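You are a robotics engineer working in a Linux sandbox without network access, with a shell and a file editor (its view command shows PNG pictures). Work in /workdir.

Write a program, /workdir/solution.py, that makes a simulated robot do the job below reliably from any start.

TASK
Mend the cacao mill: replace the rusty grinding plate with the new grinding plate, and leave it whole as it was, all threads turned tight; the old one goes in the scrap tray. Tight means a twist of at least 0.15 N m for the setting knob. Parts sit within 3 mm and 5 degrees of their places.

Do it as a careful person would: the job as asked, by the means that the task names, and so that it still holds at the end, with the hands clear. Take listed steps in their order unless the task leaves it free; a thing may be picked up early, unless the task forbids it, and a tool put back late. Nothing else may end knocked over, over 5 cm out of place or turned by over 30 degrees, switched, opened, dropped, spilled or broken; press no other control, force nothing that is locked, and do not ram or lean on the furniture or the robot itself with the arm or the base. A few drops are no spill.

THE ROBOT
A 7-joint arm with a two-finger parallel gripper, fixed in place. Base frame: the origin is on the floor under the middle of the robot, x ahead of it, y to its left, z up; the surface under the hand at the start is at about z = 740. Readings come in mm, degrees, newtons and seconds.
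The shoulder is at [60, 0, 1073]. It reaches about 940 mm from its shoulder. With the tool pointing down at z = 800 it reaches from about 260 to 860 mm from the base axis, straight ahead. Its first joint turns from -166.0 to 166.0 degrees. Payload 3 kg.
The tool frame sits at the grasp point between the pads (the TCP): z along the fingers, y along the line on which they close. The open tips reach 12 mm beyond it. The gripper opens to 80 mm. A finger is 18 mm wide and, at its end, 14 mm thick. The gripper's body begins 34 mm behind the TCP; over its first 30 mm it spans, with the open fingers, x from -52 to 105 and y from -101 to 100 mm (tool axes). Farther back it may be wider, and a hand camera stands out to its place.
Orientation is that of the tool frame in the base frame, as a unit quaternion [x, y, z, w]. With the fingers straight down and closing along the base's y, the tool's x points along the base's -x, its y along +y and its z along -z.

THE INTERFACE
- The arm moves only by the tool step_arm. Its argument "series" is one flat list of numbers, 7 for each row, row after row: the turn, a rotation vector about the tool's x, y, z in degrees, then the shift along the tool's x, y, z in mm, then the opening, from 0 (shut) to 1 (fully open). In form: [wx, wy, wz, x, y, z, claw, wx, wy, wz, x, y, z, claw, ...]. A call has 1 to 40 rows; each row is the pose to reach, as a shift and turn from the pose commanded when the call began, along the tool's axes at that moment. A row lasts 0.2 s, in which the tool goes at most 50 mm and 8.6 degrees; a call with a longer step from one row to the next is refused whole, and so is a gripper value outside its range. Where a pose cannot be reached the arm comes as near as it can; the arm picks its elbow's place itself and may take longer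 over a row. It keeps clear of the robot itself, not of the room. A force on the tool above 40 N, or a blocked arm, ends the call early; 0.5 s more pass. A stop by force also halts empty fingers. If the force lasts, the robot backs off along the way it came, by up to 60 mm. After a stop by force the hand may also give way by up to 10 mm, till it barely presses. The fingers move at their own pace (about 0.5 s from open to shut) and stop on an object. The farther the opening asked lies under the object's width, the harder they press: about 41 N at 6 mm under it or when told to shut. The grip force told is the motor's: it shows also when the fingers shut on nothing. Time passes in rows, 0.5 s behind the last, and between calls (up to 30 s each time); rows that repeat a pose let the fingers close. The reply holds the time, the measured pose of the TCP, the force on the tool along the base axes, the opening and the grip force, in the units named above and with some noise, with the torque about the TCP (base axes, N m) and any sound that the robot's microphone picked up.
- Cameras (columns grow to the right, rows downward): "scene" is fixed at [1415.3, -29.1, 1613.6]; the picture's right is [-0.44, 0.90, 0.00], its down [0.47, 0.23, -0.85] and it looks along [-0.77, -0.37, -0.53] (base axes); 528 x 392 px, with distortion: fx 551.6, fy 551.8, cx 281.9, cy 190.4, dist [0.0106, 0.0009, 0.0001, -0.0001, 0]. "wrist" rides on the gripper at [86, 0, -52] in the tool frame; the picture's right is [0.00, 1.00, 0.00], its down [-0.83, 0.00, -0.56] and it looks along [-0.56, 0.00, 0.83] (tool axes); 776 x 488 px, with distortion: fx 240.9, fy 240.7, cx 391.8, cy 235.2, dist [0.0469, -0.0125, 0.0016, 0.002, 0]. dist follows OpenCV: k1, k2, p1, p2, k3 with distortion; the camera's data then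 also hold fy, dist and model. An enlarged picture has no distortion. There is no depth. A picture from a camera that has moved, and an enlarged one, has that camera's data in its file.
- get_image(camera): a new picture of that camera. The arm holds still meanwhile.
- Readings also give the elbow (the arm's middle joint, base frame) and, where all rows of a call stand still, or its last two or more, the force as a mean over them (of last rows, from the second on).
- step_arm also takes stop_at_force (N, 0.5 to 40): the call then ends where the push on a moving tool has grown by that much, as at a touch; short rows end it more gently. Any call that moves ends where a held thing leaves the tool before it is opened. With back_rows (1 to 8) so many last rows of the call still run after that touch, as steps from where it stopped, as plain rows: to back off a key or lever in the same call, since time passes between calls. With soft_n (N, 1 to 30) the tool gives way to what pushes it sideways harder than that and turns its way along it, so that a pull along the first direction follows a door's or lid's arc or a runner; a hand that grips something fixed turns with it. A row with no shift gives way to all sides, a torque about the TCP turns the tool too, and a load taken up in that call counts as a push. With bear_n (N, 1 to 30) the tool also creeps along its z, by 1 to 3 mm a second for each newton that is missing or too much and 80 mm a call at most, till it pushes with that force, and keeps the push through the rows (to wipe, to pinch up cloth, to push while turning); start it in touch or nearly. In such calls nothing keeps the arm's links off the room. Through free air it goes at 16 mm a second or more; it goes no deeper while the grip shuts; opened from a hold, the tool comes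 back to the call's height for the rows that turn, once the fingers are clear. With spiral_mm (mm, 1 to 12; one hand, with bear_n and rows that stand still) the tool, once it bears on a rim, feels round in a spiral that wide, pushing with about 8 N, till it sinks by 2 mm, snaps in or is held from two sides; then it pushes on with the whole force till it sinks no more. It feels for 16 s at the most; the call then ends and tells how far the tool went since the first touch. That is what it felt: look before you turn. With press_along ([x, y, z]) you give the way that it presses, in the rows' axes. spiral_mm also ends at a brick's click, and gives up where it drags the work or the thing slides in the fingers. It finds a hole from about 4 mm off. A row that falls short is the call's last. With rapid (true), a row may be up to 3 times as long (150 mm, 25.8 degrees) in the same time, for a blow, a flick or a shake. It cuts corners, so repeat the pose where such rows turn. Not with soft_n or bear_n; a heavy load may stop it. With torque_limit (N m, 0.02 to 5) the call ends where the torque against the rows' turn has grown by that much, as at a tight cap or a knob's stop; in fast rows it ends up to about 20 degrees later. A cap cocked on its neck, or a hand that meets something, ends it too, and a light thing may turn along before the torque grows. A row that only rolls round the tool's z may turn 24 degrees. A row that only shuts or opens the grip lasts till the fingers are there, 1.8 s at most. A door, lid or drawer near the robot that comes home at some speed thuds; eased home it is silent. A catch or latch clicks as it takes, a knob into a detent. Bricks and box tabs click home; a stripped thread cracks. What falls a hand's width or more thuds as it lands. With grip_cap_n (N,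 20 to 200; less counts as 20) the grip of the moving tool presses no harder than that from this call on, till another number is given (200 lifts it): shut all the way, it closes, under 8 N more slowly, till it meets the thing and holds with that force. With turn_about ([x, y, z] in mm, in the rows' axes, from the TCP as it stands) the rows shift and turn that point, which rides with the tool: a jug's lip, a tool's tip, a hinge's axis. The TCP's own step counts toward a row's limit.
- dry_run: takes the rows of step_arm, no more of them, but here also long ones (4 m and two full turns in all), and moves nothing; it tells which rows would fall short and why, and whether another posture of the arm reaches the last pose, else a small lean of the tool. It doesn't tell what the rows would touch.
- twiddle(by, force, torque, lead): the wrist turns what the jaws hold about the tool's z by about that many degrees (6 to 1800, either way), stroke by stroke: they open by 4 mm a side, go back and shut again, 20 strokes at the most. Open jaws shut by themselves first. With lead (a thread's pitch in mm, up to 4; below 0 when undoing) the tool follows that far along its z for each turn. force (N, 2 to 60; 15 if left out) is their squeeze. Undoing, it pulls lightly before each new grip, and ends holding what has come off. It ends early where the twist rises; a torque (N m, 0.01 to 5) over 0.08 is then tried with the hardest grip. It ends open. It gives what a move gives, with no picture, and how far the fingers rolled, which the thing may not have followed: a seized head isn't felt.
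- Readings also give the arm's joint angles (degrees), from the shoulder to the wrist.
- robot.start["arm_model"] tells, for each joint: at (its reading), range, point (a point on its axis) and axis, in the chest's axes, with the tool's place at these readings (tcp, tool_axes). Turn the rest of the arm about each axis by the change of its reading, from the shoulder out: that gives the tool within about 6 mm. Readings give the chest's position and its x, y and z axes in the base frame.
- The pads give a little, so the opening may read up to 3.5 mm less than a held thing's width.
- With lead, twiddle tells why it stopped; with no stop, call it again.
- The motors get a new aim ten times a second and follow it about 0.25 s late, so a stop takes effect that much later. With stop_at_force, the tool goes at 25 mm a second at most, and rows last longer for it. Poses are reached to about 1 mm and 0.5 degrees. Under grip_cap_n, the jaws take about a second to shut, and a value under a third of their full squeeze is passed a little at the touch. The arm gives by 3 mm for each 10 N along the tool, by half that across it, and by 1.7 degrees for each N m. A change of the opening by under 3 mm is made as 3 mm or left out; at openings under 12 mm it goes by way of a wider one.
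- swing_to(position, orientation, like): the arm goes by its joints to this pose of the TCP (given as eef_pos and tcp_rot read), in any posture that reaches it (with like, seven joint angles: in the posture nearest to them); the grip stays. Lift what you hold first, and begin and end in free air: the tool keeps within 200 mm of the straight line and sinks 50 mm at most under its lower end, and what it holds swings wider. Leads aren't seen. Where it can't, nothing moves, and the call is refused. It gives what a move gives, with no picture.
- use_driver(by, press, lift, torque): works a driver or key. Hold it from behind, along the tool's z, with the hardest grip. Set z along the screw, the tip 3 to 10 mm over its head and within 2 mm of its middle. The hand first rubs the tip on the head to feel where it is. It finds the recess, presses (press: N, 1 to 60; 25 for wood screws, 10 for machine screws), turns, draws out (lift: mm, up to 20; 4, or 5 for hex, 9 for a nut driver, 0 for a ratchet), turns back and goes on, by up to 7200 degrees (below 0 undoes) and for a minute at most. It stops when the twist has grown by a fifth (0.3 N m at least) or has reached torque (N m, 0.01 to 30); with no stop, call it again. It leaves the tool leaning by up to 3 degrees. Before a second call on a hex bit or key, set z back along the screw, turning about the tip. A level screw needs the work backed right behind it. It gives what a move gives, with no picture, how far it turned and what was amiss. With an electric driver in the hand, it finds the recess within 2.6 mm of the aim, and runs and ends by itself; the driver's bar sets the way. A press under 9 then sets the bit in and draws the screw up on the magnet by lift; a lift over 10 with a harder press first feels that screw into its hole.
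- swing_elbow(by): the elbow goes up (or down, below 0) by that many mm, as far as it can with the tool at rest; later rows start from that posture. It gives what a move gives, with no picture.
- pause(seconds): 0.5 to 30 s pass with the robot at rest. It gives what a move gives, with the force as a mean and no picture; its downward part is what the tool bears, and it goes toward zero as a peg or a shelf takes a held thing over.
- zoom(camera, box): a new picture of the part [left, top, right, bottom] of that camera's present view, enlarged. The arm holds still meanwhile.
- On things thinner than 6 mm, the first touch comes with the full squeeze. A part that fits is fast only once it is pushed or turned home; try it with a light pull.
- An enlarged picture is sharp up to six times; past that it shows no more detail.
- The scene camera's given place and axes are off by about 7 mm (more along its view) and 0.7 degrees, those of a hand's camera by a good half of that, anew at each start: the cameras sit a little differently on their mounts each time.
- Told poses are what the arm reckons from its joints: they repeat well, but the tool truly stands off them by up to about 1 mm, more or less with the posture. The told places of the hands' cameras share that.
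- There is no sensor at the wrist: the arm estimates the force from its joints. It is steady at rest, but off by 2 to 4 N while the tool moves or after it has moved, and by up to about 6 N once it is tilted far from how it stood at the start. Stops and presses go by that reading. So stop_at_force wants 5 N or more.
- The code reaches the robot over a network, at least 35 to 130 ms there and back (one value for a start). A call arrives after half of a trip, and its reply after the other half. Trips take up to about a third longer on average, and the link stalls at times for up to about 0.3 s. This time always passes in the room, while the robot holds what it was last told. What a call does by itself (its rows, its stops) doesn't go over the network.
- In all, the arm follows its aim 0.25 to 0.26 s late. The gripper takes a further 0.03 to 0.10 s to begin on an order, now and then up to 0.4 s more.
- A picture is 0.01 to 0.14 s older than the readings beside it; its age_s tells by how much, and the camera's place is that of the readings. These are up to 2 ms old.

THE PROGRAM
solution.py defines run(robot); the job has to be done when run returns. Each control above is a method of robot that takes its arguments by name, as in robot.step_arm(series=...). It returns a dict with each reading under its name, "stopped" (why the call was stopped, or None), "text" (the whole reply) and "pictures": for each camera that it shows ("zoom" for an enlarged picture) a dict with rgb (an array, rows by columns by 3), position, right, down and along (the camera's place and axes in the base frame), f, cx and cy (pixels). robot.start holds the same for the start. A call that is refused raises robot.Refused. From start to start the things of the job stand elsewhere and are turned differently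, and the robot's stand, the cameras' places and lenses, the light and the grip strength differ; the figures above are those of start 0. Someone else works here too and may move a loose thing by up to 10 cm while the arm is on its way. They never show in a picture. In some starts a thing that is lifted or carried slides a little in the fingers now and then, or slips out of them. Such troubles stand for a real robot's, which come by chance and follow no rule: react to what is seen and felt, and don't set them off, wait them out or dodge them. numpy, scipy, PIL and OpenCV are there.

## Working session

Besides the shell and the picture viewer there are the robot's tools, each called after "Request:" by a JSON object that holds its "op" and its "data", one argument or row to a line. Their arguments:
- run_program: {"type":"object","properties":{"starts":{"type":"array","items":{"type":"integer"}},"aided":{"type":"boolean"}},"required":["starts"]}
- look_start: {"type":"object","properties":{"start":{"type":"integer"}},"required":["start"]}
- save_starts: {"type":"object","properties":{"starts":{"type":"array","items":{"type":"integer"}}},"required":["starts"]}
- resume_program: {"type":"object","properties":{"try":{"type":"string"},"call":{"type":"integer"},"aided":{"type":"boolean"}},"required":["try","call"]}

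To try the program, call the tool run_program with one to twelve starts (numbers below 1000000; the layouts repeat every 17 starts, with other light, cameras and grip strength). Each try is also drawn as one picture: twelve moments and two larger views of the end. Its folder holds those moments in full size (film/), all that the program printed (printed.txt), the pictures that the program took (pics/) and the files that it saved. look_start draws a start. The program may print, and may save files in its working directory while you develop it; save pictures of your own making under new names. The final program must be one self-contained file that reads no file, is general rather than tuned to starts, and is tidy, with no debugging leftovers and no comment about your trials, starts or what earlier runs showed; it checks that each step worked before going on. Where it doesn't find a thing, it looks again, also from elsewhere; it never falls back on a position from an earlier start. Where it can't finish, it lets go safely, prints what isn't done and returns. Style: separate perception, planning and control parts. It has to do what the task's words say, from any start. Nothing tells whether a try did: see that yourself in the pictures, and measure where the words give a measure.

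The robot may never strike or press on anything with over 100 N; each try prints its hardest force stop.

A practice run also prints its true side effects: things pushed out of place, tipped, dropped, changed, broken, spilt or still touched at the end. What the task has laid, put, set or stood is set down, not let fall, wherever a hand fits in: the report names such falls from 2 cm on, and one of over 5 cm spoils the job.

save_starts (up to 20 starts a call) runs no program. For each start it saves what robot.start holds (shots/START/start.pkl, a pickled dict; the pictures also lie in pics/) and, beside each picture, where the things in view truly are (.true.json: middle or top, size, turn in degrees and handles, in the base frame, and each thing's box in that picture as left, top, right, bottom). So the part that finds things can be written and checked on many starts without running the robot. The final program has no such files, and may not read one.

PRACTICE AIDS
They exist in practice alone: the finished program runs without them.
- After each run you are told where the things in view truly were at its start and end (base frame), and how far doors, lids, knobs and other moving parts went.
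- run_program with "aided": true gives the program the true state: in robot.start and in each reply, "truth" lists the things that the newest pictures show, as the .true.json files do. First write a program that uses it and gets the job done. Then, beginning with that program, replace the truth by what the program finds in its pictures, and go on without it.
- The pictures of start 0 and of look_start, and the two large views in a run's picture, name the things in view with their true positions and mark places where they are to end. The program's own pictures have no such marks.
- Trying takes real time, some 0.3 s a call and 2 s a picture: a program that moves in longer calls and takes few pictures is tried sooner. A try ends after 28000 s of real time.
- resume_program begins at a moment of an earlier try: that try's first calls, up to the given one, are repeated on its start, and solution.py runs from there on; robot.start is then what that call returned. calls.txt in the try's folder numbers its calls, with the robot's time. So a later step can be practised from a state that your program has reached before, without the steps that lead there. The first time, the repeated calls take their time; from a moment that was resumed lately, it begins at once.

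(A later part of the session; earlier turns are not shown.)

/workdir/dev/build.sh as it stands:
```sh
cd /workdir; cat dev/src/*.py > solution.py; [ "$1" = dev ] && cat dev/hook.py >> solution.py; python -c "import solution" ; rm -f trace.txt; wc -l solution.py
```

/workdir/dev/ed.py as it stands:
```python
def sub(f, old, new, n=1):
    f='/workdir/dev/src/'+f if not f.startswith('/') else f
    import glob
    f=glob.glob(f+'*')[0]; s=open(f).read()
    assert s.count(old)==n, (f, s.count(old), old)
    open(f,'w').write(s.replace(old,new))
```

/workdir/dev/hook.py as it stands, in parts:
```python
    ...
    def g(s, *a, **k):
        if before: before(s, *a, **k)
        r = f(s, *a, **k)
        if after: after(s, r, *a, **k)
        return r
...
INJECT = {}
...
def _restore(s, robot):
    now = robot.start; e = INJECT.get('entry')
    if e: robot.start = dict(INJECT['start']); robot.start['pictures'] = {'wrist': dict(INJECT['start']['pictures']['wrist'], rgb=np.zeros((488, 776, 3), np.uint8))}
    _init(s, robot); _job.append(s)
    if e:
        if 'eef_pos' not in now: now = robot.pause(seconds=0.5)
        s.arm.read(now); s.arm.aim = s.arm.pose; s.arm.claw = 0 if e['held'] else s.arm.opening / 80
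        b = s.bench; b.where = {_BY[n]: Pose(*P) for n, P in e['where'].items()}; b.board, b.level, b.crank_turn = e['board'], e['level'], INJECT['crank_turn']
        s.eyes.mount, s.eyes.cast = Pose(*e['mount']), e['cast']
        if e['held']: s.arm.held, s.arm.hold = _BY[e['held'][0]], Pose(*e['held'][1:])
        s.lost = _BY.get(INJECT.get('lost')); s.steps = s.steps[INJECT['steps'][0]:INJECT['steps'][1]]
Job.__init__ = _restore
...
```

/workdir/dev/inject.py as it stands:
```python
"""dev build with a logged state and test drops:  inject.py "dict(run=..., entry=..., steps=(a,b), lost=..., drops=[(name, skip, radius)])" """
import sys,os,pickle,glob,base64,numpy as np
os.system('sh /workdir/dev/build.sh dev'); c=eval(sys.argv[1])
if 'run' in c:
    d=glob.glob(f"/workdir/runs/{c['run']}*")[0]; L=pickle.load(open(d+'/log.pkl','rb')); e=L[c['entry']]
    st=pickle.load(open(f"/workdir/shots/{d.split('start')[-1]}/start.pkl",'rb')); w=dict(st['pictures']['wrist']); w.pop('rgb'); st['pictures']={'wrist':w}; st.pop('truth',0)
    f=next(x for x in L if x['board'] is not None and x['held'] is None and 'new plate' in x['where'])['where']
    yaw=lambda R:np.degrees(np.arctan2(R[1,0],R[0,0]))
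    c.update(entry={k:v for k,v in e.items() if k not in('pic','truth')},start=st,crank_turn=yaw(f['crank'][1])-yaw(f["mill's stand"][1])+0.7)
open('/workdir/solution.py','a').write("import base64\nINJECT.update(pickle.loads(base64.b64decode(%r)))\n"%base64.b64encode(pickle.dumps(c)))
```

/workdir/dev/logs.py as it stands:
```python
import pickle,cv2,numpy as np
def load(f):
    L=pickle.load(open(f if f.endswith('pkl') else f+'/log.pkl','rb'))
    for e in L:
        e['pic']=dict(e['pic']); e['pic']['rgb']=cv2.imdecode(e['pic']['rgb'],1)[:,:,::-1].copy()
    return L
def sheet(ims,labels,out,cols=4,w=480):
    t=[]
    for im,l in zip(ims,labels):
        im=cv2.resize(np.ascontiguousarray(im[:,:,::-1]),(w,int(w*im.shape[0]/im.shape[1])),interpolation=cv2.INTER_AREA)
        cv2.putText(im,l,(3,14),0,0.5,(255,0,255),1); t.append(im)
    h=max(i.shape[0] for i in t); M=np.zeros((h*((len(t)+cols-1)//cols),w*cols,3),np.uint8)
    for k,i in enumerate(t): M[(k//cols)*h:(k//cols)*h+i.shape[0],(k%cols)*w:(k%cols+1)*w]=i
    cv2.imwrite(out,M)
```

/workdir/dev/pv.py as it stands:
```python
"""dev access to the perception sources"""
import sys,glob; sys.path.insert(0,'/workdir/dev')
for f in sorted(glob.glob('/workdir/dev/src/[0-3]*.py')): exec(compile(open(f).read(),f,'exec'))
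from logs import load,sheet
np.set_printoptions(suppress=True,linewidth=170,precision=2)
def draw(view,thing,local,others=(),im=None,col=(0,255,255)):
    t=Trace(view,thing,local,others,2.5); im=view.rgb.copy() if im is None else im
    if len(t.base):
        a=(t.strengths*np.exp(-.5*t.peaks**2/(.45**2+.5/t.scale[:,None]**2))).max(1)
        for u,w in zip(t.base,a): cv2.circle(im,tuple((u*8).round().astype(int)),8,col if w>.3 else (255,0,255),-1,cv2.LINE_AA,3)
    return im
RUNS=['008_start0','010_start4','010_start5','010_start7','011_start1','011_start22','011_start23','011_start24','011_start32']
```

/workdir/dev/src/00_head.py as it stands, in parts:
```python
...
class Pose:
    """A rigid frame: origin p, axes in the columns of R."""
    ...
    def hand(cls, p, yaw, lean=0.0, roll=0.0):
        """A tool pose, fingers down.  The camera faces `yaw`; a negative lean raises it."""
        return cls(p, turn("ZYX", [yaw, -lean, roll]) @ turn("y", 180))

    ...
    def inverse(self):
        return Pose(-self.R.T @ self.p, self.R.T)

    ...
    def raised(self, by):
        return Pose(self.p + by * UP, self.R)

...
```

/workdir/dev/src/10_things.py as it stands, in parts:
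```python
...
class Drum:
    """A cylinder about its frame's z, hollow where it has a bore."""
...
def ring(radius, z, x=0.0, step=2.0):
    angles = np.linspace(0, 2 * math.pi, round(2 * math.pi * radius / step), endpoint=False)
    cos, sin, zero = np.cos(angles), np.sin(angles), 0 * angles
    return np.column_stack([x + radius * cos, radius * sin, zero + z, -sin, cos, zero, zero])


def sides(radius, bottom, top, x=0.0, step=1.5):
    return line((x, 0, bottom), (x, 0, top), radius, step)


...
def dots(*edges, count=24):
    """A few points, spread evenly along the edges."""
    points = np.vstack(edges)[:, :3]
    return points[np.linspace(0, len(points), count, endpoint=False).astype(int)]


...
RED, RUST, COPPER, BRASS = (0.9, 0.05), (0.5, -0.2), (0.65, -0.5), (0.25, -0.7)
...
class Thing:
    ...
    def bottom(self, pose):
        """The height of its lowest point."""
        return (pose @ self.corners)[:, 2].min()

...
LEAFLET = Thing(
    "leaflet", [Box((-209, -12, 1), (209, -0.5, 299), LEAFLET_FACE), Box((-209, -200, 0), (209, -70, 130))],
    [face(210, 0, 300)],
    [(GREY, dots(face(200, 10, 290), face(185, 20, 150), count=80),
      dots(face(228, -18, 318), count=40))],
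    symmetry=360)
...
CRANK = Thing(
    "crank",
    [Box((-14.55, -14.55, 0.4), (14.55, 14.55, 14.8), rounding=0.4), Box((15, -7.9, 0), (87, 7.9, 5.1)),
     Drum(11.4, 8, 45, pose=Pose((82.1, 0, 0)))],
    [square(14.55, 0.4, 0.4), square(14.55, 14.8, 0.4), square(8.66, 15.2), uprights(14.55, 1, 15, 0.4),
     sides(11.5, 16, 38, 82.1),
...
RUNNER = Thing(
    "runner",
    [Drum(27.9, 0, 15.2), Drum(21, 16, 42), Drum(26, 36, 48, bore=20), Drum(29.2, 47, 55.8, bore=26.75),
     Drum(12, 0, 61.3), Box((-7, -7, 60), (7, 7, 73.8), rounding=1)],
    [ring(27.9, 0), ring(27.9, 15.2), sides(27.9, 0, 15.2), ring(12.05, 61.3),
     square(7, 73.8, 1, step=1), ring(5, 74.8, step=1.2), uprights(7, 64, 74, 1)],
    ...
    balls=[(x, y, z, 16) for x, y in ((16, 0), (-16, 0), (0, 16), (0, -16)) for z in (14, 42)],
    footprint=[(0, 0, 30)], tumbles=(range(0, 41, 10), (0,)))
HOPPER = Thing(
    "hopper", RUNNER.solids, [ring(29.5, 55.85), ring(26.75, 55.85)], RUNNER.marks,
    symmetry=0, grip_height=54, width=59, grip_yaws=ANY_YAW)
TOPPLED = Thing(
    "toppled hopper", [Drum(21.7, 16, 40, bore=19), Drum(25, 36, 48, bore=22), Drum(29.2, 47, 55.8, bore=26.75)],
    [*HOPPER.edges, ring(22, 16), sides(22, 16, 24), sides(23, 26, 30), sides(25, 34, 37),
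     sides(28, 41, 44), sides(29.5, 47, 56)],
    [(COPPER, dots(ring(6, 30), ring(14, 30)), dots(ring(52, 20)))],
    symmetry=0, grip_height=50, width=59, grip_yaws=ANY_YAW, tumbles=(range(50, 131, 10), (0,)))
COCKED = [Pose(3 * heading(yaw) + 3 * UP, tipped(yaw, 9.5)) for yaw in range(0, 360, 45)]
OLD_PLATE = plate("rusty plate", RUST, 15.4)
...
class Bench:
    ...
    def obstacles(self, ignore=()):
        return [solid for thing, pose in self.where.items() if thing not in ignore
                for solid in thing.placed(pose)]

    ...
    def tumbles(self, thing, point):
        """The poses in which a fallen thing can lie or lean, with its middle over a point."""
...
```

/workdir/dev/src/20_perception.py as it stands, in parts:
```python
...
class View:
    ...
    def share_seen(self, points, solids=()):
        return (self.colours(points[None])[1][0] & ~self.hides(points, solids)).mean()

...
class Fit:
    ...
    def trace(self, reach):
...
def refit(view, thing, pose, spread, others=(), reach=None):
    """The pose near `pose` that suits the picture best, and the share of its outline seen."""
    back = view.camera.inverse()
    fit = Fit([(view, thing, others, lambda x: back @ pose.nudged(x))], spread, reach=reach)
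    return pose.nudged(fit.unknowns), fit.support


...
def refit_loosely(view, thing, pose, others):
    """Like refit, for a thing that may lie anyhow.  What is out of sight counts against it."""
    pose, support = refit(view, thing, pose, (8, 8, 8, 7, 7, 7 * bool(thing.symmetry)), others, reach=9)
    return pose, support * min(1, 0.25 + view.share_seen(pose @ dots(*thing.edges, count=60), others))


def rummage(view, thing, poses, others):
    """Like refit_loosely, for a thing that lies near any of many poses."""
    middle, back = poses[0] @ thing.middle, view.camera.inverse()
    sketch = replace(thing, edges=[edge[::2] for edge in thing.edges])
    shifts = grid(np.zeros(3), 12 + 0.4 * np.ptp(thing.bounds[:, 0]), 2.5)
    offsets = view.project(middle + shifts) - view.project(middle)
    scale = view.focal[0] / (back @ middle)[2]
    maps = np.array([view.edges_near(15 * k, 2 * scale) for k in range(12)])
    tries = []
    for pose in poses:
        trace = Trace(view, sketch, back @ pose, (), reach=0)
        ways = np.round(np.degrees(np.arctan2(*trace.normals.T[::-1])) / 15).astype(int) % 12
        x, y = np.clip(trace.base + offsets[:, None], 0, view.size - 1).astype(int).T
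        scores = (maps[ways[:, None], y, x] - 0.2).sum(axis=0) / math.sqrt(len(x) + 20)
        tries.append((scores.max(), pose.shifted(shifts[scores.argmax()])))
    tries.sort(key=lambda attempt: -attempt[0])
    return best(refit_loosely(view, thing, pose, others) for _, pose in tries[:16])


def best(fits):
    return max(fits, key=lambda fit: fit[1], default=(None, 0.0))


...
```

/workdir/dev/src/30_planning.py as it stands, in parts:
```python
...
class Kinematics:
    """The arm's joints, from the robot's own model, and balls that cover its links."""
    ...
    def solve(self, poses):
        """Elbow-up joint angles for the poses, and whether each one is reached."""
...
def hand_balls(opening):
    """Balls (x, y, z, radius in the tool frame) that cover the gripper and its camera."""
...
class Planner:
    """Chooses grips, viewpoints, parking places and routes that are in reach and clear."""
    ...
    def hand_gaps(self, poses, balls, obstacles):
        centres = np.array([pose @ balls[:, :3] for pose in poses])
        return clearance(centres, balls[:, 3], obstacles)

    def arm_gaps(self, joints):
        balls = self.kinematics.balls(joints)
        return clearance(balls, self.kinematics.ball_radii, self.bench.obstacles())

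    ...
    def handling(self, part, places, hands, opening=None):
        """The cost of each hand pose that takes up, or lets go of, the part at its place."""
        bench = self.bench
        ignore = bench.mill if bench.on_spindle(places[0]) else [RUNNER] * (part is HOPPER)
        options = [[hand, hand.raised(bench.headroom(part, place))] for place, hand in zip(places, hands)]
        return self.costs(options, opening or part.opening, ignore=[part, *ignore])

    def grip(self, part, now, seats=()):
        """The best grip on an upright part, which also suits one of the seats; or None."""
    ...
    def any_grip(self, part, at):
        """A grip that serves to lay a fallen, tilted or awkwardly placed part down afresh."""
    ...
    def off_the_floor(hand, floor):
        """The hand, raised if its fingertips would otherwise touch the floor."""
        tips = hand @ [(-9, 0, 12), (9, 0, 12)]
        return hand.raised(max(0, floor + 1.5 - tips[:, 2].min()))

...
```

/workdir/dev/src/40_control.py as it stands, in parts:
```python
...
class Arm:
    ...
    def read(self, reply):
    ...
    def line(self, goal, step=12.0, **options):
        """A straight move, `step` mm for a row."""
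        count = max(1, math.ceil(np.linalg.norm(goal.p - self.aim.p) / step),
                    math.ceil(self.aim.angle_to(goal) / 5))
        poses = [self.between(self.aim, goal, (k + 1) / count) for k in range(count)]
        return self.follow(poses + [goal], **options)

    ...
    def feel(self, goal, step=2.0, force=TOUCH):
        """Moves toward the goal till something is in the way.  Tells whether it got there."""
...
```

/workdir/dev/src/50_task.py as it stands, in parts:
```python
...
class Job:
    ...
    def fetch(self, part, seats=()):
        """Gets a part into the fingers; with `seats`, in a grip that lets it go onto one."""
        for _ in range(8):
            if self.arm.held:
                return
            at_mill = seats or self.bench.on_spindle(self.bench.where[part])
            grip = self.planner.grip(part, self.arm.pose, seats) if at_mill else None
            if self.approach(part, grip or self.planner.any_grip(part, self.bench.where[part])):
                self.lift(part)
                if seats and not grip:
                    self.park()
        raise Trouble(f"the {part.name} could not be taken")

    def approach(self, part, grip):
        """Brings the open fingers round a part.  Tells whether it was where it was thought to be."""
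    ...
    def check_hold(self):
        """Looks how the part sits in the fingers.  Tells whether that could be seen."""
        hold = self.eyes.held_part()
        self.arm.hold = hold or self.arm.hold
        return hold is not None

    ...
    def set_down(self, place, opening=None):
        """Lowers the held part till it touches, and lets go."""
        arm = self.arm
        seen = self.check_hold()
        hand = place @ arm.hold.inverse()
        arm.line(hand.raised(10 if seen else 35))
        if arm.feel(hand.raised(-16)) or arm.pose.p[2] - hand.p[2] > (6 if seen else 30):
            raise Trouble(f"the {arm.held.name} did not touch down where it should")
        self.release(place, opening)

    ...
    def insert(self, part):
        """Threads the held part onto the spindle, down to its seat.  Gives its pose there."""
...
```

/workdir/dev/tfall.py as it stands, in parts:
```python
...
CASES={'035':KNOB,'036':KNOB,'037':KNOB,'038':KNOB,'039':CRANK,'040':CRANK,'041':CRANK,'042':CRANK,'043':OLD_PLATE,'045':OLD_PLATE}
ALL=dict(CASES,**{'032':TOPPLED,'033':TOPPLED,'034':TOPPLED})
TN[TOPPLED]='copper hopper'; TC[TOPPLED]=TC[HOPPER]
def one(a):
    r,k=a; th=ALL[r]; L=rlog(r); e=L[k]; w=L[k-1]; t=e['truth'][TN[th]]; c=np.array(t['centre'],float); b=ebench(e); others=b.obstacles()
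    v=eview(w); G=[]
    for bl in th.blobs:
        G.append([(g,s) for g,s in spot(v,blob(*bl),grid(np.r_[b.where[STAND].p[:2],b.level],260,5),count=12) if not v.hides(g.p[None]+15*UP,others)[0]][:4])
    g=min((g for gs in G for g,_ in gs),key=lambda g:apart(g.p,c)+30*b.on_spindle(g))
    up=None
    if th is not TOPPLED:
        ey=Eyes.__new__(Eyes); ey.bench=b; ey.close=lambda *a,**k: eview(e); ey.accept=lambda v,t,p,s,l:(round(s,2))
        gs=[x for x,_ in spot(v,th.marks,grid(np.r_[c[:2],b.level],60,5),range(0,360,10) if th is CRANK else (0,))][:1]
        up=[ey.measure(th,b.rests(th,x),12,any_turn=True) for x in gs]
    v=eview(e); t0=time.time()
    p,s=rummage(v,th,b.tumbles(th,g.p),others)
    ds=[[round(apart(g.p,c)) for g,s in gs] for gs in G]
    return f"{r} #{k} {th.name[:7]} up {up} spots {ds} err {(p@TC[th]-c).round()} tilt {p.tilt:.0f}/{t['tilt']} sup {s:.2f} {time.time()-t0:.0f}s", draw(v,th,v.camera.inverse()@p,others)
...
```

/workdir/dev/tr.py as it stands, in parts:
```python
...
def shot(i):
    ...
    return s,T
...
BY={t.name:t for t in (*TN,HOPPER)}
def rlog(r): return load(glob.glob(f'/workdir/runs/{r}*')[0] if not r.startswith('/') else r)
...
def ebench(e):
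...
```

```bash
cd /workdir; cat > /tmp/e3.py <<'E'
import sys; sys.path.insert(0,'/workdir/dev')
from ed import sub
sub('20','''    """Like refit, for a thing that may lie anyhow.  What is out of sight counts against it."""
    pose, support = refit(view, thing, pose, (8, 8, 8, 7, 7, 7 * bool(thing.symmetry)), others, reach=9)
    return pose, support * min(1, 0.25 + view.share_seen(pose @ dots(*thing.edges, count=60), others))
''','''    return refit(view, thing, pose, (8, 8, 8, 7, 7, 7 * bool(thing.symmetry)), others, reach=9)
''')
sub('20','''    """Like refit_loosely, for a thing that lies near any of many poses."""''','''    """Like refit, for a thing that lies near any of many poses and is mostly in sight."""''')
sub('20','''    return best(refit_loosely(view, thing, pose, others) for _, pose in tries[:16])
''','''    outline = dots(*thing.edges, count=60)
    return best((pose, support * min(1, 0.25 + view.share_seen(pose @ outline, others)))
                for pose, support in (refit_loosely(view, thing, pose, others) for _, pose in tries[:16]))
''')
sub('50','''            grip = self.planner.grip(part, self.arm.pose, seats) if at_mill else None
            if self.approach(part, grip or self.planner.any_grip(part, self.bench.where[part])):
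''','''            grip = self.planner.grip(part, self.arm.pose, seats) if at_mill else None
            self.lost = part
            there = self.approach(part, grip or self.planner.any_grip(part, self.bench.where[part]))
            self.lost = None
            if there:
''')
E
python /tmp/e3.py; python dev/inject.py "dict(run='021_start115',entry=32,steps=(2,3),drops=[('crank',0,35)])"
cd dev; cat > /tmp/t.py <<'E'
import sys; sys.path.insert(0,'/workdir/dev')
from tr import *
BY[LEAFLET.name]=LEAFLET
e=rlog('046')[7]; b=ebench(e); st,_=shot(115); P=Planner(Kinematics(st),b); at=b.where[CRANK]
print(at.p,at.R, {t.name:p.p for t,p in b.where.items()})
for yaw in (90,270):
  for lean in range(-180,180,10):
    h=at@Pose.hand((82.1,0,30),yaw,lean); y,s,r=h.hand_angles
    if -45<=s<=30 and abs(r)<15:
        h=P.off_the_floor(Pose.hand(h.p,y,s),CRANK.bottom(at)); j,ok=P.kinematics.solve([h])
        print(yaw,lean,round(y),round(s),P.handling(CRANK,[at],[h],47),ok,j.round(),P.arm_gaps(j),P.hand_gaps([h],hand_balls(47),b.obstacles([CRANK])))
E
python /tmp/t.py
```

```text
1978 solution.py
[ 547.93 -401.3   784.04] [[-0.45 -0.21 -0.87]
 [-0.86 -0.14  0.48]
 [-0.22  0.97 -0.12]] {"mill's stand": array([ 605.01, -466.94,  751.95]), 'rusty plate': array([ 605.01, -466.94,  797.95]), 'leaflet': array([ 618.85, -697.12,  742.25]), 'runner': array([ 605.01, -466.94,  813.95]), 'scrap tray': array([ 414.24, -578.57,  752.38]), 'new plate': array([ 438.02, -427.01,  752.73]), 'setting knob': array([ 724.58, -327.48,  752.88]), 'crank': array([ 547.93, -401.3 ,  784.04])}
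90 -120 -22 -22 [inf] [ True] [[-43.  50.  -2.  88.  -8.  64. -18.]] [-3.54] [10.18]
90 -110 -25 -13 [inf] [ True] [[-45.  45.  -1.  98.  -5.  50. -18.]] [18.08] [18.55]
90 -100 -27 -3 [1.35] [ True] [[-47.  42.  -0. 106.  -1.  35. -19.]] [39.14] [18.07]
90 -90 -29 7 [1.8] [ True] [[-49.  40.   2. 113.   3.  21. -21.]] [60.32] [15.79]
90 -80 -32 17 [6.18] [ True] [[-54.  39.   7. 119.   6.   6. -23.]] [80.59] [13.82]
90 -70 -34 26 [6.58] [ True] [[-61.  41.  12. 123.  -2.  -9. -17.]] [76.85] [11.57]
270 70 146 -26 [inf] [ True] [[ -61.   41.   12.  123.   -2.   -9. -198.]] [77.13] [12.15]
270 80 148 -17 [inf] [ True] [[ -54.   39.    7.  119.    6.    6. -203.]] [80.09] [13.82]
270 90 151 -7 [inf] [ True] [[ -49.   40.    2.  113.    3.   21. -201.]] [59.79] [10.]
270 100 153 3 [inf] [ True] [[ -47.   42.   -0.  106.   -1.   35. -199.]] [38.59] [0.07]
270 110 155 13 [inf] [ True] [[ -45.   45.   -1.   97.   -5.   50. -198.]] [17.53] [-6.15]
270 120 158 22 [inf] [ True] [[ -43.   50.   -2.   88.   -8.   64. -198.]] [-4.09] [-9.58]
```

Request:
{"op": "resume_program", "data": {
  "try": "runs/021_start115",
  "call": 120,
  "aided": true
}}

```text
start 115: the program ran to its end; ended at 427 s after 36 calls; force stops 0; side effects: none; picture: runs/047_start115/film.png
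truly, at the start (base frame, mm): grinding plate middle [438.0, -428.0, 760.0], turned -122.0 degrees; mill runner middle [605.0, -467.0, 851.0], turned -180.0 degrees; copper hopper middle [605.0, -467.0, 850.0], turned -180.0 degrees; mill crank middle [565.0, -467.0, 898.0], turned -180.0 degrees; setting knob middle [605.0, -467.0, 905.0], turned -180.0 degrees; rusty grinding plate middle [605.0, -467.0, 806.0], turned -180.0 degrees; scrap top [415.0, -580.0, 756.0], turned -151.0 degrees
truly, at the end (base frame, mm): grinding plate middle [438.0, -428.0, 760.0], turned -122.0 degrees; mill runner middle [605.0, -467.0, 851.0], turned 180.0 degrees; copper hopper middle [607.0, -468.0, 850.0], turned 178.0 degrees; mill crank middle [305.0, -338.0, 775.0], turned 158.0 degrees; setting knob middle [724.0, -327.0, 764.0], turned 47.0 degrees; rusty grinding plate middle [605.0, -467.0, 806.0], turned -180.0 degrees; scrap top [415.0, -580.0, 756.0], turned -151.0 degrees; folded white t-shirt middle [35.0, -411.0, 750.0], turned 179.0 degrees; folded teal t-shirt middle [32.0, -413.0, 771.0], turned -179.0 degrees; scrap tray middle [415.0, -580.0, 762.0], turned -151.0 degrees; cacao mill work board middle [605.0, -427.0, 746.0], turned -180.0 degrees; cacao mill stand middle [605.0, -467.0, 830.0], turned -180.0 degrees; yellow t-shirt middle [49.0, -660.0, 768.0], its own corners (two of the hem, then the upper outer ends) [[67.0, -597.0, 742.0], [-20.0, -626.0, 742.0], [-47.0, -656.0, 741.0], [132.0, -616.0, 741.0]], the middle of its top edge [28.0, -760.0, 742.0], 20% lying open
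Setback: the crank slipped out of the fingers
Done: take off the crank
```

```bash
cd /workdir; cat runs/047_start115/trace.txt | cut -c1-200
```

```text
 332.9 FETCH crank
 332.9 PARK 
 337.3 DROPPED crank [-19.9  28.4 163.7]
 338.8 TROUBLE ('the crank slipped out of the fingers',)
 338.8 BACK_OFF 
 342.0 FIND crank
 342.0   measure crank NONE true [526.0, -417.0, 773.0] yaw -139.0 tilt 95 sup 0.19 #1
 342.0   measure crank NONE true [526.0, -417.0, 773.0] yaw -139.0 tilt 95 sup 0.13 #2
 342.0   measure crank NONE true [526.0, -417.0, 773.0] yaw -139.0 tilt 95 sup 0.20 #3
 342.0   measure crank NONE true [526.0, -417.0, 773.0] yaw -139.0 tilt 95 sup 0.26 #4
 342.0   measure crank NONE true [526.0, -417.0, 773.0] yaw -139.0 tilt 95 sup 0.18 #5
 342.0   fallen {'any_way': True} crank err [ 0.3 -0.1 -2. ] yaw -0.1 tilt 96/95 sup 0.70 #6
 342.0 FETCH crank
 401.3   at [ 489.8 -439.2  823.1] [133. -31.   0.] q [ -36.   34.  -18.  125.  -50.  -14. -129.] gap 122
 401.3   fallen {} crank err [0.4 0.6 0.3] yaw -0.2 tilt 95/95 sup 0.66 #7
 405.5   feel True [-0.5  0.2  0.1] [-0.1  0.5  0.6]
 408.4   fallen {} crank err [-0.3 -0.3  1.9] yaw -0.3 tilt 95/95 sup 0.62 #8
 411.3   shut 21.8 [ 0.5  1.3 -0.9]
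 413.7   held crank err [-0.9  0.8  0.8] yaw -2.2 tilt 95/94 ('slid', array([-2.1,  0. , -1.3]), 0.0) sup 0.48 #9
 413.7 PARK 
 418.3   at [ 267.2 -314.5  836.7] [88. 30. -3.] q [ -96.   13.   32.  143.   13.   51. -160.] gap 197
 418.3   held crank err [-0.8 -0.5  1.4] yaw 0.6 tilt 34/34 ('slid', array([ 0.1,  0. , -0.1]), 0.0) sup 0.52 #11
 422.8   feel False [ 0.3  0.3 20.5] [0.5 2.5 1. ]
 426.1 FIND crank
 426.1   measure crank err [-0.4 -1.3  0.6] yaw -0.5 tilt 1/0 sup 0.65 #13
 426.1 END 60.655509625
```

View /workdir/runs/047_start115/film.png

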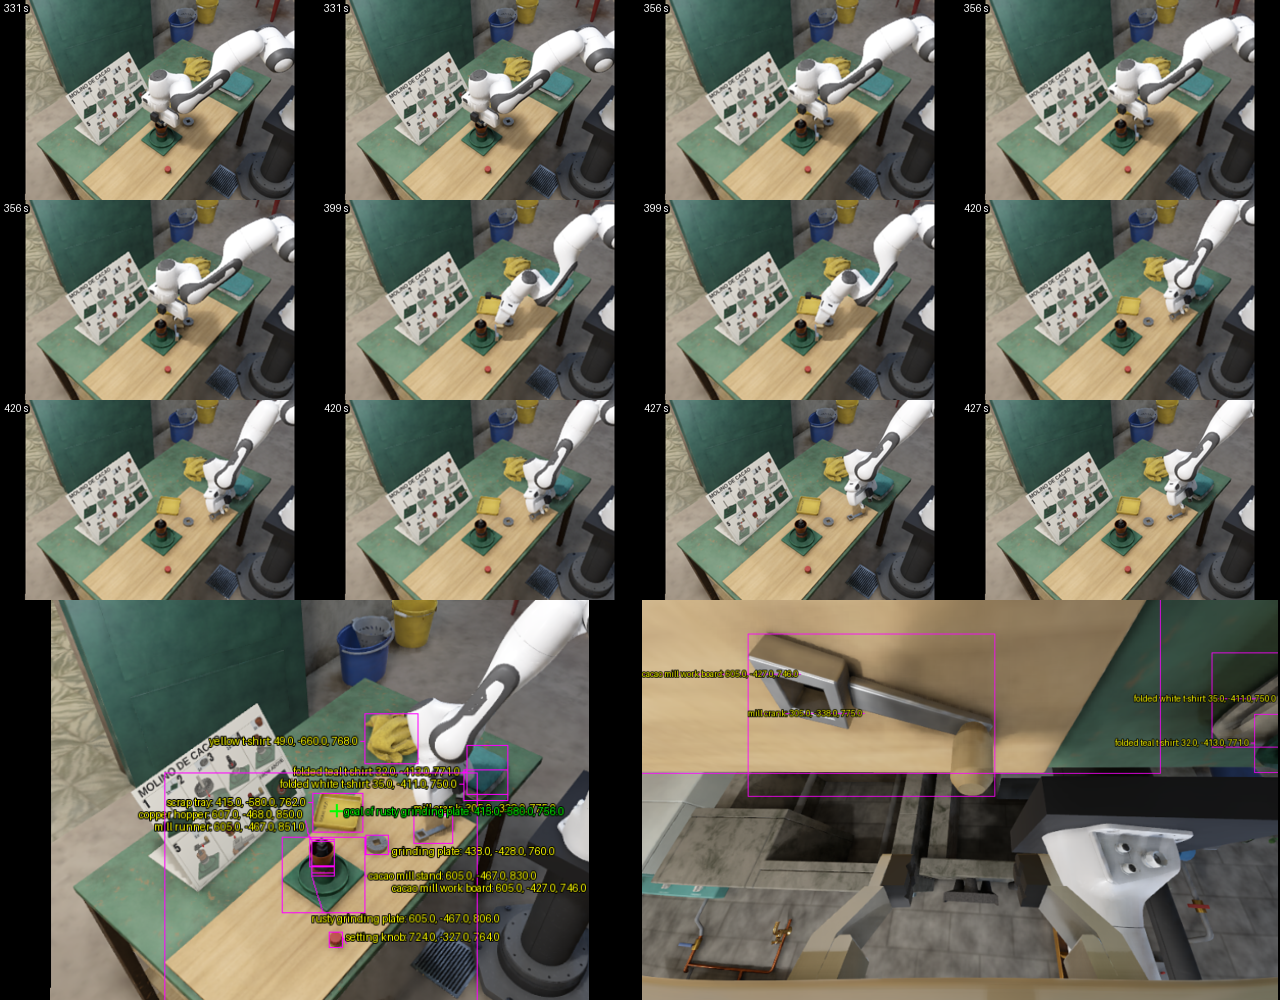

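```bash
cd /workdir; cat > /tmp/e4.py <<'E'
import sys; sys.path.insert(0,'/workdir/dev')
from ed import sub
sub('50','''        seen = self.check_hold()
        hand = place @ arm.hold.inverse()
        arm.line(hand.raised(10 if seen else 35))
        if arm.feel(hand.raised(-16)) or arm.pose.p[2] - hand.p[2] > (6 if seen else 30):
''','''        doubt = 6 if self.check_hold() and place.tilt < 8 else 30
        hand = place @ arm.hold.inverse()
        arm.line(hand.raised(doubt + 4))
        if arm.feel(hand.raised(-16)) or arm.pose.p[2] - hand.p[2] > doubt:
''')
sub('/workdir/dev/hook.py',"s.steps = s.steps[INJECT['steps'][0]:INJECT['steps'][1]]","s.steps = [s.steps[k] for k in INJECT['steps']]")
E
python /tmp/e4.py; python dev/inject.py "dict(run='021_start115',entry=26,steps=[1,8],drops=[('setting knob',0,45)])"
```

```text
1978 solution.py
```

Request:
{"op": "resume_program", "data": {
  "try": "runs/021_start115",
  "call": 96,
  "aided": true
}}

```text
start 115: the program ran to its end; ended at 368 s after 71 calls; force stops 0; side effects: none; picture: runs/048_start115/film.png
truly, at the start (base frame, mm): grinding plate middle [438.0, -428.0, 760.0], turned -122.0 degrees; mill runner middle [605.0, -467.0, 851.0], turned -180.0 degrees; copper hopper middle [605.0, -467.0, 850.0], turned -180.0 degrees; mill crank middle [565.0, -467.0, 898.0], turned -180.0 degrees; setting knob middle [605.0, -467.0, 905.0], turned -180.0 degrees; rusty grinding plate middle [605.0, -467.0, 806.0], turned -180.0 degrees; scrap top [415.0, -580.0, 756.0], turned -151.0 degrees
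truly, at the end (base frame, mm): grinding plate middle [438.0, -428.0, 760.0], turned -122.0 degrees; mill runner middle [605.0, -467.0, 851.0], turned -180.0 degrees; copper hopper middle [605.0, -467.0, 850.0], turned -180.0 degrees; mill crank middle [564.0, -466.0, 897.0], turned -180.0 degrees; setting knob middle [634.0, -433.0, 776.0], turned 47.0 degrees; rusty grinding plate middle [605.0, -467.0, 806.0], turned -180.0 degrees; scrap top [415.0, -580.0, 756.0], turned -151.0 degrees; cacao mill stand middle [605.0, -467.0, 830.0], turned -180.0 degrees; cacao mill work board middle [605.0, -427.0, 746.0], turned -180.0 degrees; scrap tray middle [415.0, -580.0, 762.0], turned -151.0 degrees; leaflet middle [625.0, -791.0, 873.0], turned -177.0 degrees
Setback: the setting knob slipped out of the fingers
Setback: no clear way to take the setting knob
Setback: no clear way to take the setting knob
Setback: no clear way to take the setting knob
Setback: no clear way to take the setting knob
Setback: no clear way to take the setting knob
Setback: no clear way to take the setting knob
Setback: no clear way to take the setting knob
Stopped: too many setbacks
Not done: unscrew the setting knob; screw the setting knob tight
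```

```bash
cd /workdir; cat > dev/last.sh <<'E'
cd /workdir; d=$(ls -d runs/* | tail -1); echo $d; grep -v 'measure.*NONE\|twiddle' $d/trace.txt | cut -c1-170 | head -${1:-70}
E
sh dev/last.sh
```

```text
runs/048_start115
 298.1 FETCH setting knob
 298.1 PARK 
 302.2    !! None ['heard: thud'] [634.9, -433.1, 935.8] [-0.7, 0.1, -0.4] [-53.9, 40.2, 22.1, 82.8, -16.2, 60.0, -188.2]
 302.2 DROPPED setting knob [ 30.   33.9 162.9]
 303.8 TROUBLE ('the setting knob slipped out of the fingers',)
 303.8 BACK_OFF 
 306.7 FIND setting knob
 306.7   fallen {'any_way': True} setting knob err [ 2.1 -0.7  6.9] yaw -0.0 tilt 1/0 sup 0.58 #6
 306.7 FETCH setting knob
 306.7 TROUBLE ('no clear way to take the setting knob',)
 306.7 BACK_OFF 
 315.0 FIND setting knob
 315.0   fallen {'any_way': True} setting knob err [ 2.  -0.4  6.2] yaw 0.0 tilt 1/0 sup 0.60 #13
 315.0 FETCH setting knob
 315.0 TROUBLE ('no clear way to take the setting knob',)
 315.0 BACK_OFF 
 323.8 FIND setting knob
 323.8   fallen {'any_way': True} setting knob err [ 2.1 -0.4  6.5] yaw -0.0 tilt 1/0 sup 0.60 #20
 323.8 FETCH setting knob
 323.8 TROUBLE ('no clear way to take the setting knob',)
 323.8 BACK_OFF 
 332.2 FIND setting knob
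 332.2   fallen {'any_way': True} setting knob err [ 2.1 -0.5  6.5] yaw -0.0 tilt 1/0 sup 0.59 #27
 332.2 FETCH setting knob
 332.2 TROUBLE ('no clear way to take the setting knob',)
 332.2 BACK_OFF 
 340.6 FIND setting knob
 340.6   fallen {'any_way': True} setting knob err [ 2.1 -0.4  6.5] yaw -0.0 tilt 1/0 sup 0.59 #34
 340.6 FETCH setting knob
 340.6 TROUBLE ('no clear way to take the setting knob',)
 340.6 BACK_OFF 
 349.1 FIND setting knob
 349.1   fallen {'any_way': True} setting knob err [ 2.1 -0.4  6.4] yaw -0.0 tilt 1/0 sup 0.58 #41
 349.1 FETCH setting knob
 349.1 TROUBLE ('no clear way to take the setting knob',)
 349.1 BACK_OFF 
 357.2 FIND setting knob
 357.2   fallen {'any_way': True} setting knob err [ 2.1 -0.4  6.4] yaw 0.0 tilt 1/0 sup 0.60 #48
 357.2 FETCH setting knob
 357.2 TROUBLE ('no clear way to take the setting knob',)
 357.2 BACK_OFF 
 365.5 TROUBLE ('too many setbacks',)
 365.5 BACK_OFF 
 367.8 END 40.613608909
```

```bash
cd /workdir; for d in runs/0[0-2]*; do if grep -q 'slipped' $d/trace.txt 2>/dev/null && ! grep -q DROPPED $d/trace.txt; then echo $d; grep -B4 -A5 "TROUBLE.*slipped" $d/trace.txt | cut -c1-190 | grep -v 'BACK_OFF\|FIND'; fi; done 2>/dev/null | head -80
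```

```text
runs/016_start22
 387.2   feel True [ 0.6  0.2 -0.7] [-0.9  0.1  1.2]
 392.3   measure runner err [-0.3 -1.2  1.2] yaw 0.1 tilt 0/0 sup 0.80 #38
 397.3   shut 16.0 [ 1.  -0.4 -0.1]
 401.3    !! stopped in row 17: the held thing left the tool; the commanded pose is now the measured one [] [516.5, 653.5, 997.1] [-1.0, -0.3, 0.7] [47.5, 48.7, 10.9, 58.6, -2.4, 65.5, -34.8
 401.3 TROUBLE ('the runner slipped out of the fingers',)
 404.2   measure runner err [-0.1 -1.7  1.1] yaw -0.3 tilt 0/0 sup 0.81 #40
 404.2 FETCH runner
 411.8   at [516.9 653.5 997. ] [99. 10. -0.] q [ 46.  50.  13.  57.  -3.  67. -44.] gap 182
runs/017_start9
 344.3   shut 29.7 [0.3 0.2 0.9]
 346.5   held crank err [ 0.4 -0.1  1.5] yaw 0.1 tilt 4/5 ('slid', array([-0.3,  0. , -0.3]), 0.0) sup 0.77 #32
 346.5 PARK 
 350.1    !! stopped in row 14: the held thing left the tool; the commanded pose is now the measured one [] [633.5, 172.8, 822.1] [1.3, 0.6, 1.7] [11.7, 31.6, 5.6, 113.0, -8.6, 39.7, -21.5]
 350.1 TROUBLE ('the crank slipped out of the fingers',)
 352.9   measure crank err [ 1.   0.1 -0.4] yaw 0.2 tilt 0/0 sup 0.72 #34
 352.9 FETCH crank
 358.6   at [647.3 171.7 822.1] [40. -0.  0.] q [ 10.  32.   6. 113.  -6.  35. -20.] gap 102
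runs/018_start110
 286.8   shut 28.4 [-0.2 -1.  -1.9]
 289.0   held setting knob err [ 0.3  0.7 -0.4] yaw 0.0 tilt 0/0 ('slid', array([0.8, 0. , 0.3]), 0.0) sup 0.76 #45
 289.0 PARK 
 292.1    !! stopped in row 12: the held thing left the tool; the commanded pose is now the measured one [] [-12.1, 710.5, 818.0] [0.9, 0.3, -1.6] [65.0, 57.2, 40.8, 82.9, -41.6, 55.8, -105.
 292.1 TROUBLE ('the setting knob slipped out of the fingers',)
 294.8   measure setting knob err [-0.4 -1.2 -0.2] yaw 0.0 tilt 0/0 sup 0.68 #47
 294.8 FETCH setting knob
 299.0   at [ -0.7 703.6 817.7] [133.   0.   0.] q [ 73.  50.  27.  87. -27.  50. -23.] gap 88
--
 377.0   feel True [ 0.  -0.2  0.2] [0.2 1.3 0. ]
 378.0   measure runner err [ 0.  -0.4 -0.1] yaw 0.1 tilt 0/0 sup 0.81 #63
 384.6   shut 15.9 [ 0.5  1.6 -0.3]
 386.7    !! stopped in row 9: the held thing left the tool; the commanded pose is now the measured one [] [148.5, 650.3, 945.2] [0.4, 1.1, -0.6] [53.0, 30.4, 33.4, 100.8, -19.9, 54.6, -40.6
 386.7 TROUBLE ('the runner slipped out of the fingers',)
 389.4   measure runner err [ 0.1 -1.2  0.1] yaw -0.8 tilt 0/0 sup 0.78 #65
 389.4 FETCH runner
 394.7   at [149.4 650.7 995.1] [138.   0.  -0.] q [ 52.  27.  36.  98. -18.  60. -45.] gap 182
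--
 441.9   measure rusty plate err [-0.4 -1.  -1. ] yaw -0.2 tilt 0/0 sup 0.86 #73
 444.6   shut 55.7 [ 2.7  1.8 -0.9]
 449.0   held rusty plate err [ 0.1  0.1 -0.5] yaw -0.1 tilt 0/0 ('slid', array([-0.1,  0. , -0.3]), 0.0) sup 0.84 #74
 452.9    !! stopped in row 14: the held thing left the tool; the commanded pose is now the measured one ['heard: thud'] [287.1, 462.2, 873.7] [0.5, 0.7, -2.2] [61.9, 25.7, 13.6, 115.8, -41.
 452.9 TROUBLE ('the rusty plate slipped out of the fingers',)
 455.7   measure rusty plate err [ 0.4 -0.7 -0.9] yaw -0.3 tilt 0/0 sup 0.83 #76
 455.7 FETCH rusty plate
 459.0   at [263.2 496.1 811.5] [132. -10.   0.] q [ 49.  27.  19. 125. -30.  37. -40.] gap 115
--
 547.0   shut 15.9 [ 1.2  2.  -0.4]
 549.1   held runner err [ 0.3 -1.  -0.6] yaw -0.6 tilt 0/0 ('slid', array([0.6, 0. , 0.2]), 0.0) sup 0.82 #91
 549.1 INSERT runner
 550.9    !! stopped in row 4: the held thing left the tool; the commanded pose is now the measured one [] [-65.2, 733.3, 897.3] [0.7, 1.1, -0.3] [78.5, 50.6, 30.8, 74.3, -26.9, 62.1, -24.5]
 550.9 TROUBLE ('the runner slipped out of the fingers',)
 553.6   measure runner err [-0.5 -1.1 -0.6] yaw -0.7 tilt 0/0 sup 0.77 #93
 553.6 FETCH runner
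 556.5   at [-107.3  745.9  872.2] [137.  -0.  -0.] q [ 84.  57.  30.  66. -28.  64. -22.] gap 140
runs/021_start113
 274.9   measure setting knob err [-1.2 -0.1  0.7] yaw -0.0 tilt 0/0 sup 0.72 #27
 289.4   twiddle -360 it has come off its thread and is still held [ 705.1 -467.7  926.8] [-0.9 -1.1 -1.1] [ -43.   62.   17.   44.  -15.   76. -185.]
 290.8   shut 26.5 [-1.  -1.1 -1.1]
 292.1    !! stopped in row 4: the held thing left the tool; the commanded pose is now the measured one [] [704.6, -467.2, 951.7] [-1.0, -1.2, -0.6] [-42.9, 61.1, 16.7, 41.9, -15.0, 78.4, -1
 292.1 TROUBLE ('the setting knob slipped out of the fingers',)
 294.9   measure setting knob err [-0.  -1.3  1.4] yaw 0.0 tilt 0/0 sup 0.65 #29
 294.9 FETCH setting knob
 297.4   at [ 704.7 -468.4  967.3] [139.   0.  -0.] q [ -41.   63.   15.   36.  -13.   83. -172.] gap 136
runs/022_start205
 514.8   feel True [0.3 0.2 0.2] [-0.2 -0.6  0.2]
 516.7   measure runner err [-0.4  2.7  1.2] yaw 0.3 tilt 0/0 sup 0.66 #64
 523.2   shut 15.9 [0.5 0.3 0.5]
 524.8    !! stopped in row 6: the held thing left the tool; the commanded pose is now the measured one [] [742.5, -222.3, 862.4] [-0.3, -1.0, -0.6] [-23.7, 44.0, 7.2, 84.7, -6.4, 51.6, -104
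 524.8 TROUBLE ('the runner slipped out of the fingers',)
 527.5   measure runner err [0.4 1.8 1.6] yaw 0.0 tilt 0/0 sup 0.67 #66
 527.5   measure runner err [0.4 1.8 1.6] yaw 0.8 tilt 0/0 sup 0.69 #67
 527.5   measure hopper err [0.5 1.9 0.5] yaw 0.0 tilt 0/0 sup 0.86 #68
runs/022_start218
 428.0   feel True [ 0.3 -0.1 -0.6] [0.5 0.8 0. ]
 432.9   measure new plate err [0.6 1.  1.3] yaw 0.0 tilt 20/20 sup 0.76 #49
 439.5   shut 55.6 [ 1.3  0.7 -0.8]
 441.5    !! stopped in row 7: the held thing left the tool; the commanded pose is now the measured one [] [768.6, -84.7, 807.1] [0.9, 1.1, -0.6] [-1.5, 54.0, -9.2, 74.0, 14.9, 61.6, 23.9]
 441.5 TROUBLE ('the new plate slipped out of the fingers',)
 444.6   measure new plate err [1.3 0.5 1.7] yaw 0.7 tilt 20/20 sup 0.79 #51
 444.6 FETCH new plate
```

```bash
cd /workdir; for d in runs/02[6-9]* runs/03* runs/04[0-5]*; do echo $d $(tail -1 $d/printed.txt | cut -c1-200); done; grep -B6 -A3 "TROUBLE.*crank slipped" runs/022_start218/trace.txt | cut -c1-200; python dev/zs.py 2 032 033 034 2>&1 | tail -2; cat dev/zs.py
```

```text
runs/026_start115 radius 99 [('mill runner', [175, -19, 20], 105), ('copper hopper', [181, -23, 28], 90)]
runs/027_start115 radius 87 [('mill runner', [-94, 132, 31], 81), ('copper hopper', [-94, 135, 42], 77)]
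runs/028_start115 radius 48 [('mill runner', [-62, 61, 36], 113), ('copper hopper', [-76, 67, 40], 95)]
runs/029_start115 radius 71 [('mill runner', [-54, 144, 20], 105), ('copper hopper', [-53, 151, 28], 90)]
runs/030_start115 radius 61 [('mill runner', [-35, -56, 63], 6), ('copper hopper', [-45, -60, 64], 16)]
runs/031_start115 radius 96 [('mill runner', [-164, -41, 32], 80), ('copper hopper', [-170, -42, 44], 67)]
runs/032_start115 radius 32 [('mill runner', array([-7., 74., 36.]), 94), ('copper hopper', array([-4., 98., 31.]), 100)]
runs/033_start115 radius 71 [('mill runner', array([ -45., -190., 8.]), 105), ('copper hopper', array([ -51., -194., 16.]), 90)]
runs/034_start115 radius 66 [('mill runner', array([ -5., -144., 14.]), 116), ('copper hopper', array([ -6., -152., 19.]), 95)]
runs/035_start115 radius 26 [('setting knob', array([ 73., 158., 12.]), 180)]
runs/036_start115 radius 61 [('setting knob', array([40., 47., 38.]), 0)]
runs/037_start115 radius 62 [('setting knob', array([ -9., 134., 13.]), 90)]
runs/038_start115 radius 34 [('setting knob', array([-101., -20., 13.]), 90)]
runs/039_start115 radius 46 [('mill crank', array([-174., -40., 16.]), 128)]
runs/040_start115 radius 83 [('mill crank', array([-122., -10., 29.]), 7)]
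runs/041_start115 radius 52 [('mill crank', array([-88., 120., 14.]), 90)]
runs/042_start115 radius 63 [('mill crank', array([ -98., -174., 2.]), 90)]
runs/043_start115 radius 53 [('rusty grinding plate', array([48., 24., 34.]), 13)]
runs/044_start115 Not done: put the rusty plate in the scrap tray
runs/045_start115 radius 69 [('rusty grinding plate', array([ 34., 116., 8.]), 0)]
 594.1   feel True [-0.1 -0.1  0.5] [1.  1.6 0.5]
 597.1   measure crank err [ 1.8  1.7 -1.1] yaw 0.4 tilt 1/0 sup 0.65 #78
 603.7   shut 29.6 [ 0.6  1.8 -0.4]
 606.1   held crank err [0.3 0.2 0.4] yaw 0.1 tilt 1/0 ('slid', array([ 2.1,  0. , -1.6]), 0.0) sup 0.83 #79
 606.1 INSERT crank
 608.3    !! stopped in row 7: the held thing left the tool; the commanded pose is now the measured one ['heard: thud'] [707.4, 112.4, 910.3] [0.1, 1.0, -0.6] [1.0, 29.8, 10.0, 101.5, -6.7, 49.9, -32.
 608.3 TROUBLE ('the crank slipped out of the fingers',)
 608.3 BACK_OFF 
 611.8 FIND crank
 611.8   measure crank NONE true [617.0, 116.0, 766.0] yaw -133.0 tilt 90 sup 0.26 #81
from tr import *
ims=[];lb=[]
for r in sys.argv[2:]:
    L=rlog(r); z=[k for k,e in enumerate(L) if 'dist' not in e['pic'] or not any(e['pic']['dist'])]
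    for k in z[-int(sys.argv[1]):]: ims.append(L[k]['pic']['rgb']); lb.append(f'{r} #{k}')
sheet(ims,lb,'/tmp/a.png',3,500)
```

```bash
cd /workdir; cat > /tmp/e5.py <<'E'
import sys; sys.path.insert(0,'/workdir/dev')
from ed import sub
s=open('/workdir/dev/src/10_things.py').read()
a=s.index('TOPPLED = Thing('); b=s.index('COCKED =')
s=s[:a]+'''TOPPLED = Thing(
    "toppled hopper",
    [Drum(22.6, 16, 44), Drum(25.5, 34, 44), Drum(29.2, 43, 55.8), Drum(22, 0, 12), Drum(10, 0, 66)],
    [*HOPPER.edges, ring(23, 16), sides(23, 17, 26, step=1), sides(29.5, 44, 56, step=1),
     *(sides(23 + 0.38 * (z - 26), z - 1, z + 1) for z in range(27, 44, 2))],
    [], symmetry=0, tumbles=(range(50, 131, 10), (0,)))
'''+s[b:]
open('/workdir/dev/src/10_things.py','w').write(s)
sub('10','''tumbles=(range(0, 41, 10), (0,)))''','''tumbles=(range(0, 41, 10), (0,)), blobs=((COPPER, 22),))''')
sub('/workdir/dev/tfall.py',"""{'032':TOPPLED,'033':TOPPLED,'034':TOPPLED}""","""{'0%d'%k:TOPPLED for k in range(26,35)}""")
sub('/workdir/dev/tfall.py',"for bl in th.blobs","for bl in th.blobs or RUNNER.blobs")
sub('/workdir/dev/tfall.py',"    ds=","    if th is TOPPLED: up=round(rummage(v,RUNNER,b.tumbles(RUNNER,g.p),others)[1],2)\n    ds=")
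E
python /tmp/e5.py; cd dev; python - <<'E'
from tr import *
for r in range(26,35):
    try: L=rlog('0%d'%r); print(r,len(L),[e['pic'].get('dist') is None for e in L])
    except Exception as x: print(r,x)
E
OMP_NUM_THREADS=1 timeout 570 python tfall.py 032 033 034
```

```text
26 [Errno 2] No such file or directory: '/workdir/runs/026_start115/log.pkl'
27 [Errno 2] No such file or directory: '/workdir/runs/027_start115/log.pkl'
28 [Errno 2] No such file or directory: '/workdir/runs/028_start115/log.pkl'
29 [Errno 2] No such file or directory: '/workdir/runs/029_start115/log.pkl'
30 [Errno 2] No such file or directory: '/workdir/runs/030_start115/log.pkl'
31 [Errno 2] No such file or directory: '/workdir/runs/031_start115/log.pkl'
32 7 [False, False, True, False, True, False, True]
33 7 [False, False, True, False, True, False, True]
34 7 [False, False, True, False, True, False, True]
032 #2 toppled up 0.25 spots [[7, 193, 203, 191]] err [-0. -0.  0.] tilt 100/100 sup 0.68 8s
032 #4 toppled up 0.3 spots [[18, 41, 14, 156]] err [-0. -1. -0.] tilt 100/100 sup 0.70 8s
032 #6 toppled up 0.24 spots [[27, 205, 20, 190]] err [-0. -1.  0.] tilt 101/100 sup 0.69 8s
033 #2 toppled up 0.33 spots [[17, 94, 38, 89]] err [-1. -0.  2.] tilt 91/90 sup 0.67 8s
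033 #4 toppled up 0.25 spots [[6, 21, 100, 90]] err [1. 0. 0.] tilt 93/90 sup 0.60 8s
033 #6 toppled up 0.34 spots [[11, 34, 21, 89]] err [0. 1. 1.] tilt 91/90 sup 0.59 9s
034 #2 toppled up 0.32 spots [[9, 22, 66, 73]] err [ 0. -0.  0.] tilt 96/95 sup 0.63 8s
034 #4 toppled up 0.23 spots [[9, 68, 69, 22]] err [ 0. -0. -2.] tilt 96/95 sup 0.58 8s
034 #6 toppled up 0.29 spots [[28, 69, 68, 79]] err [-1. -1. -1.] tilt 99/95 sup 0.47 8s
```

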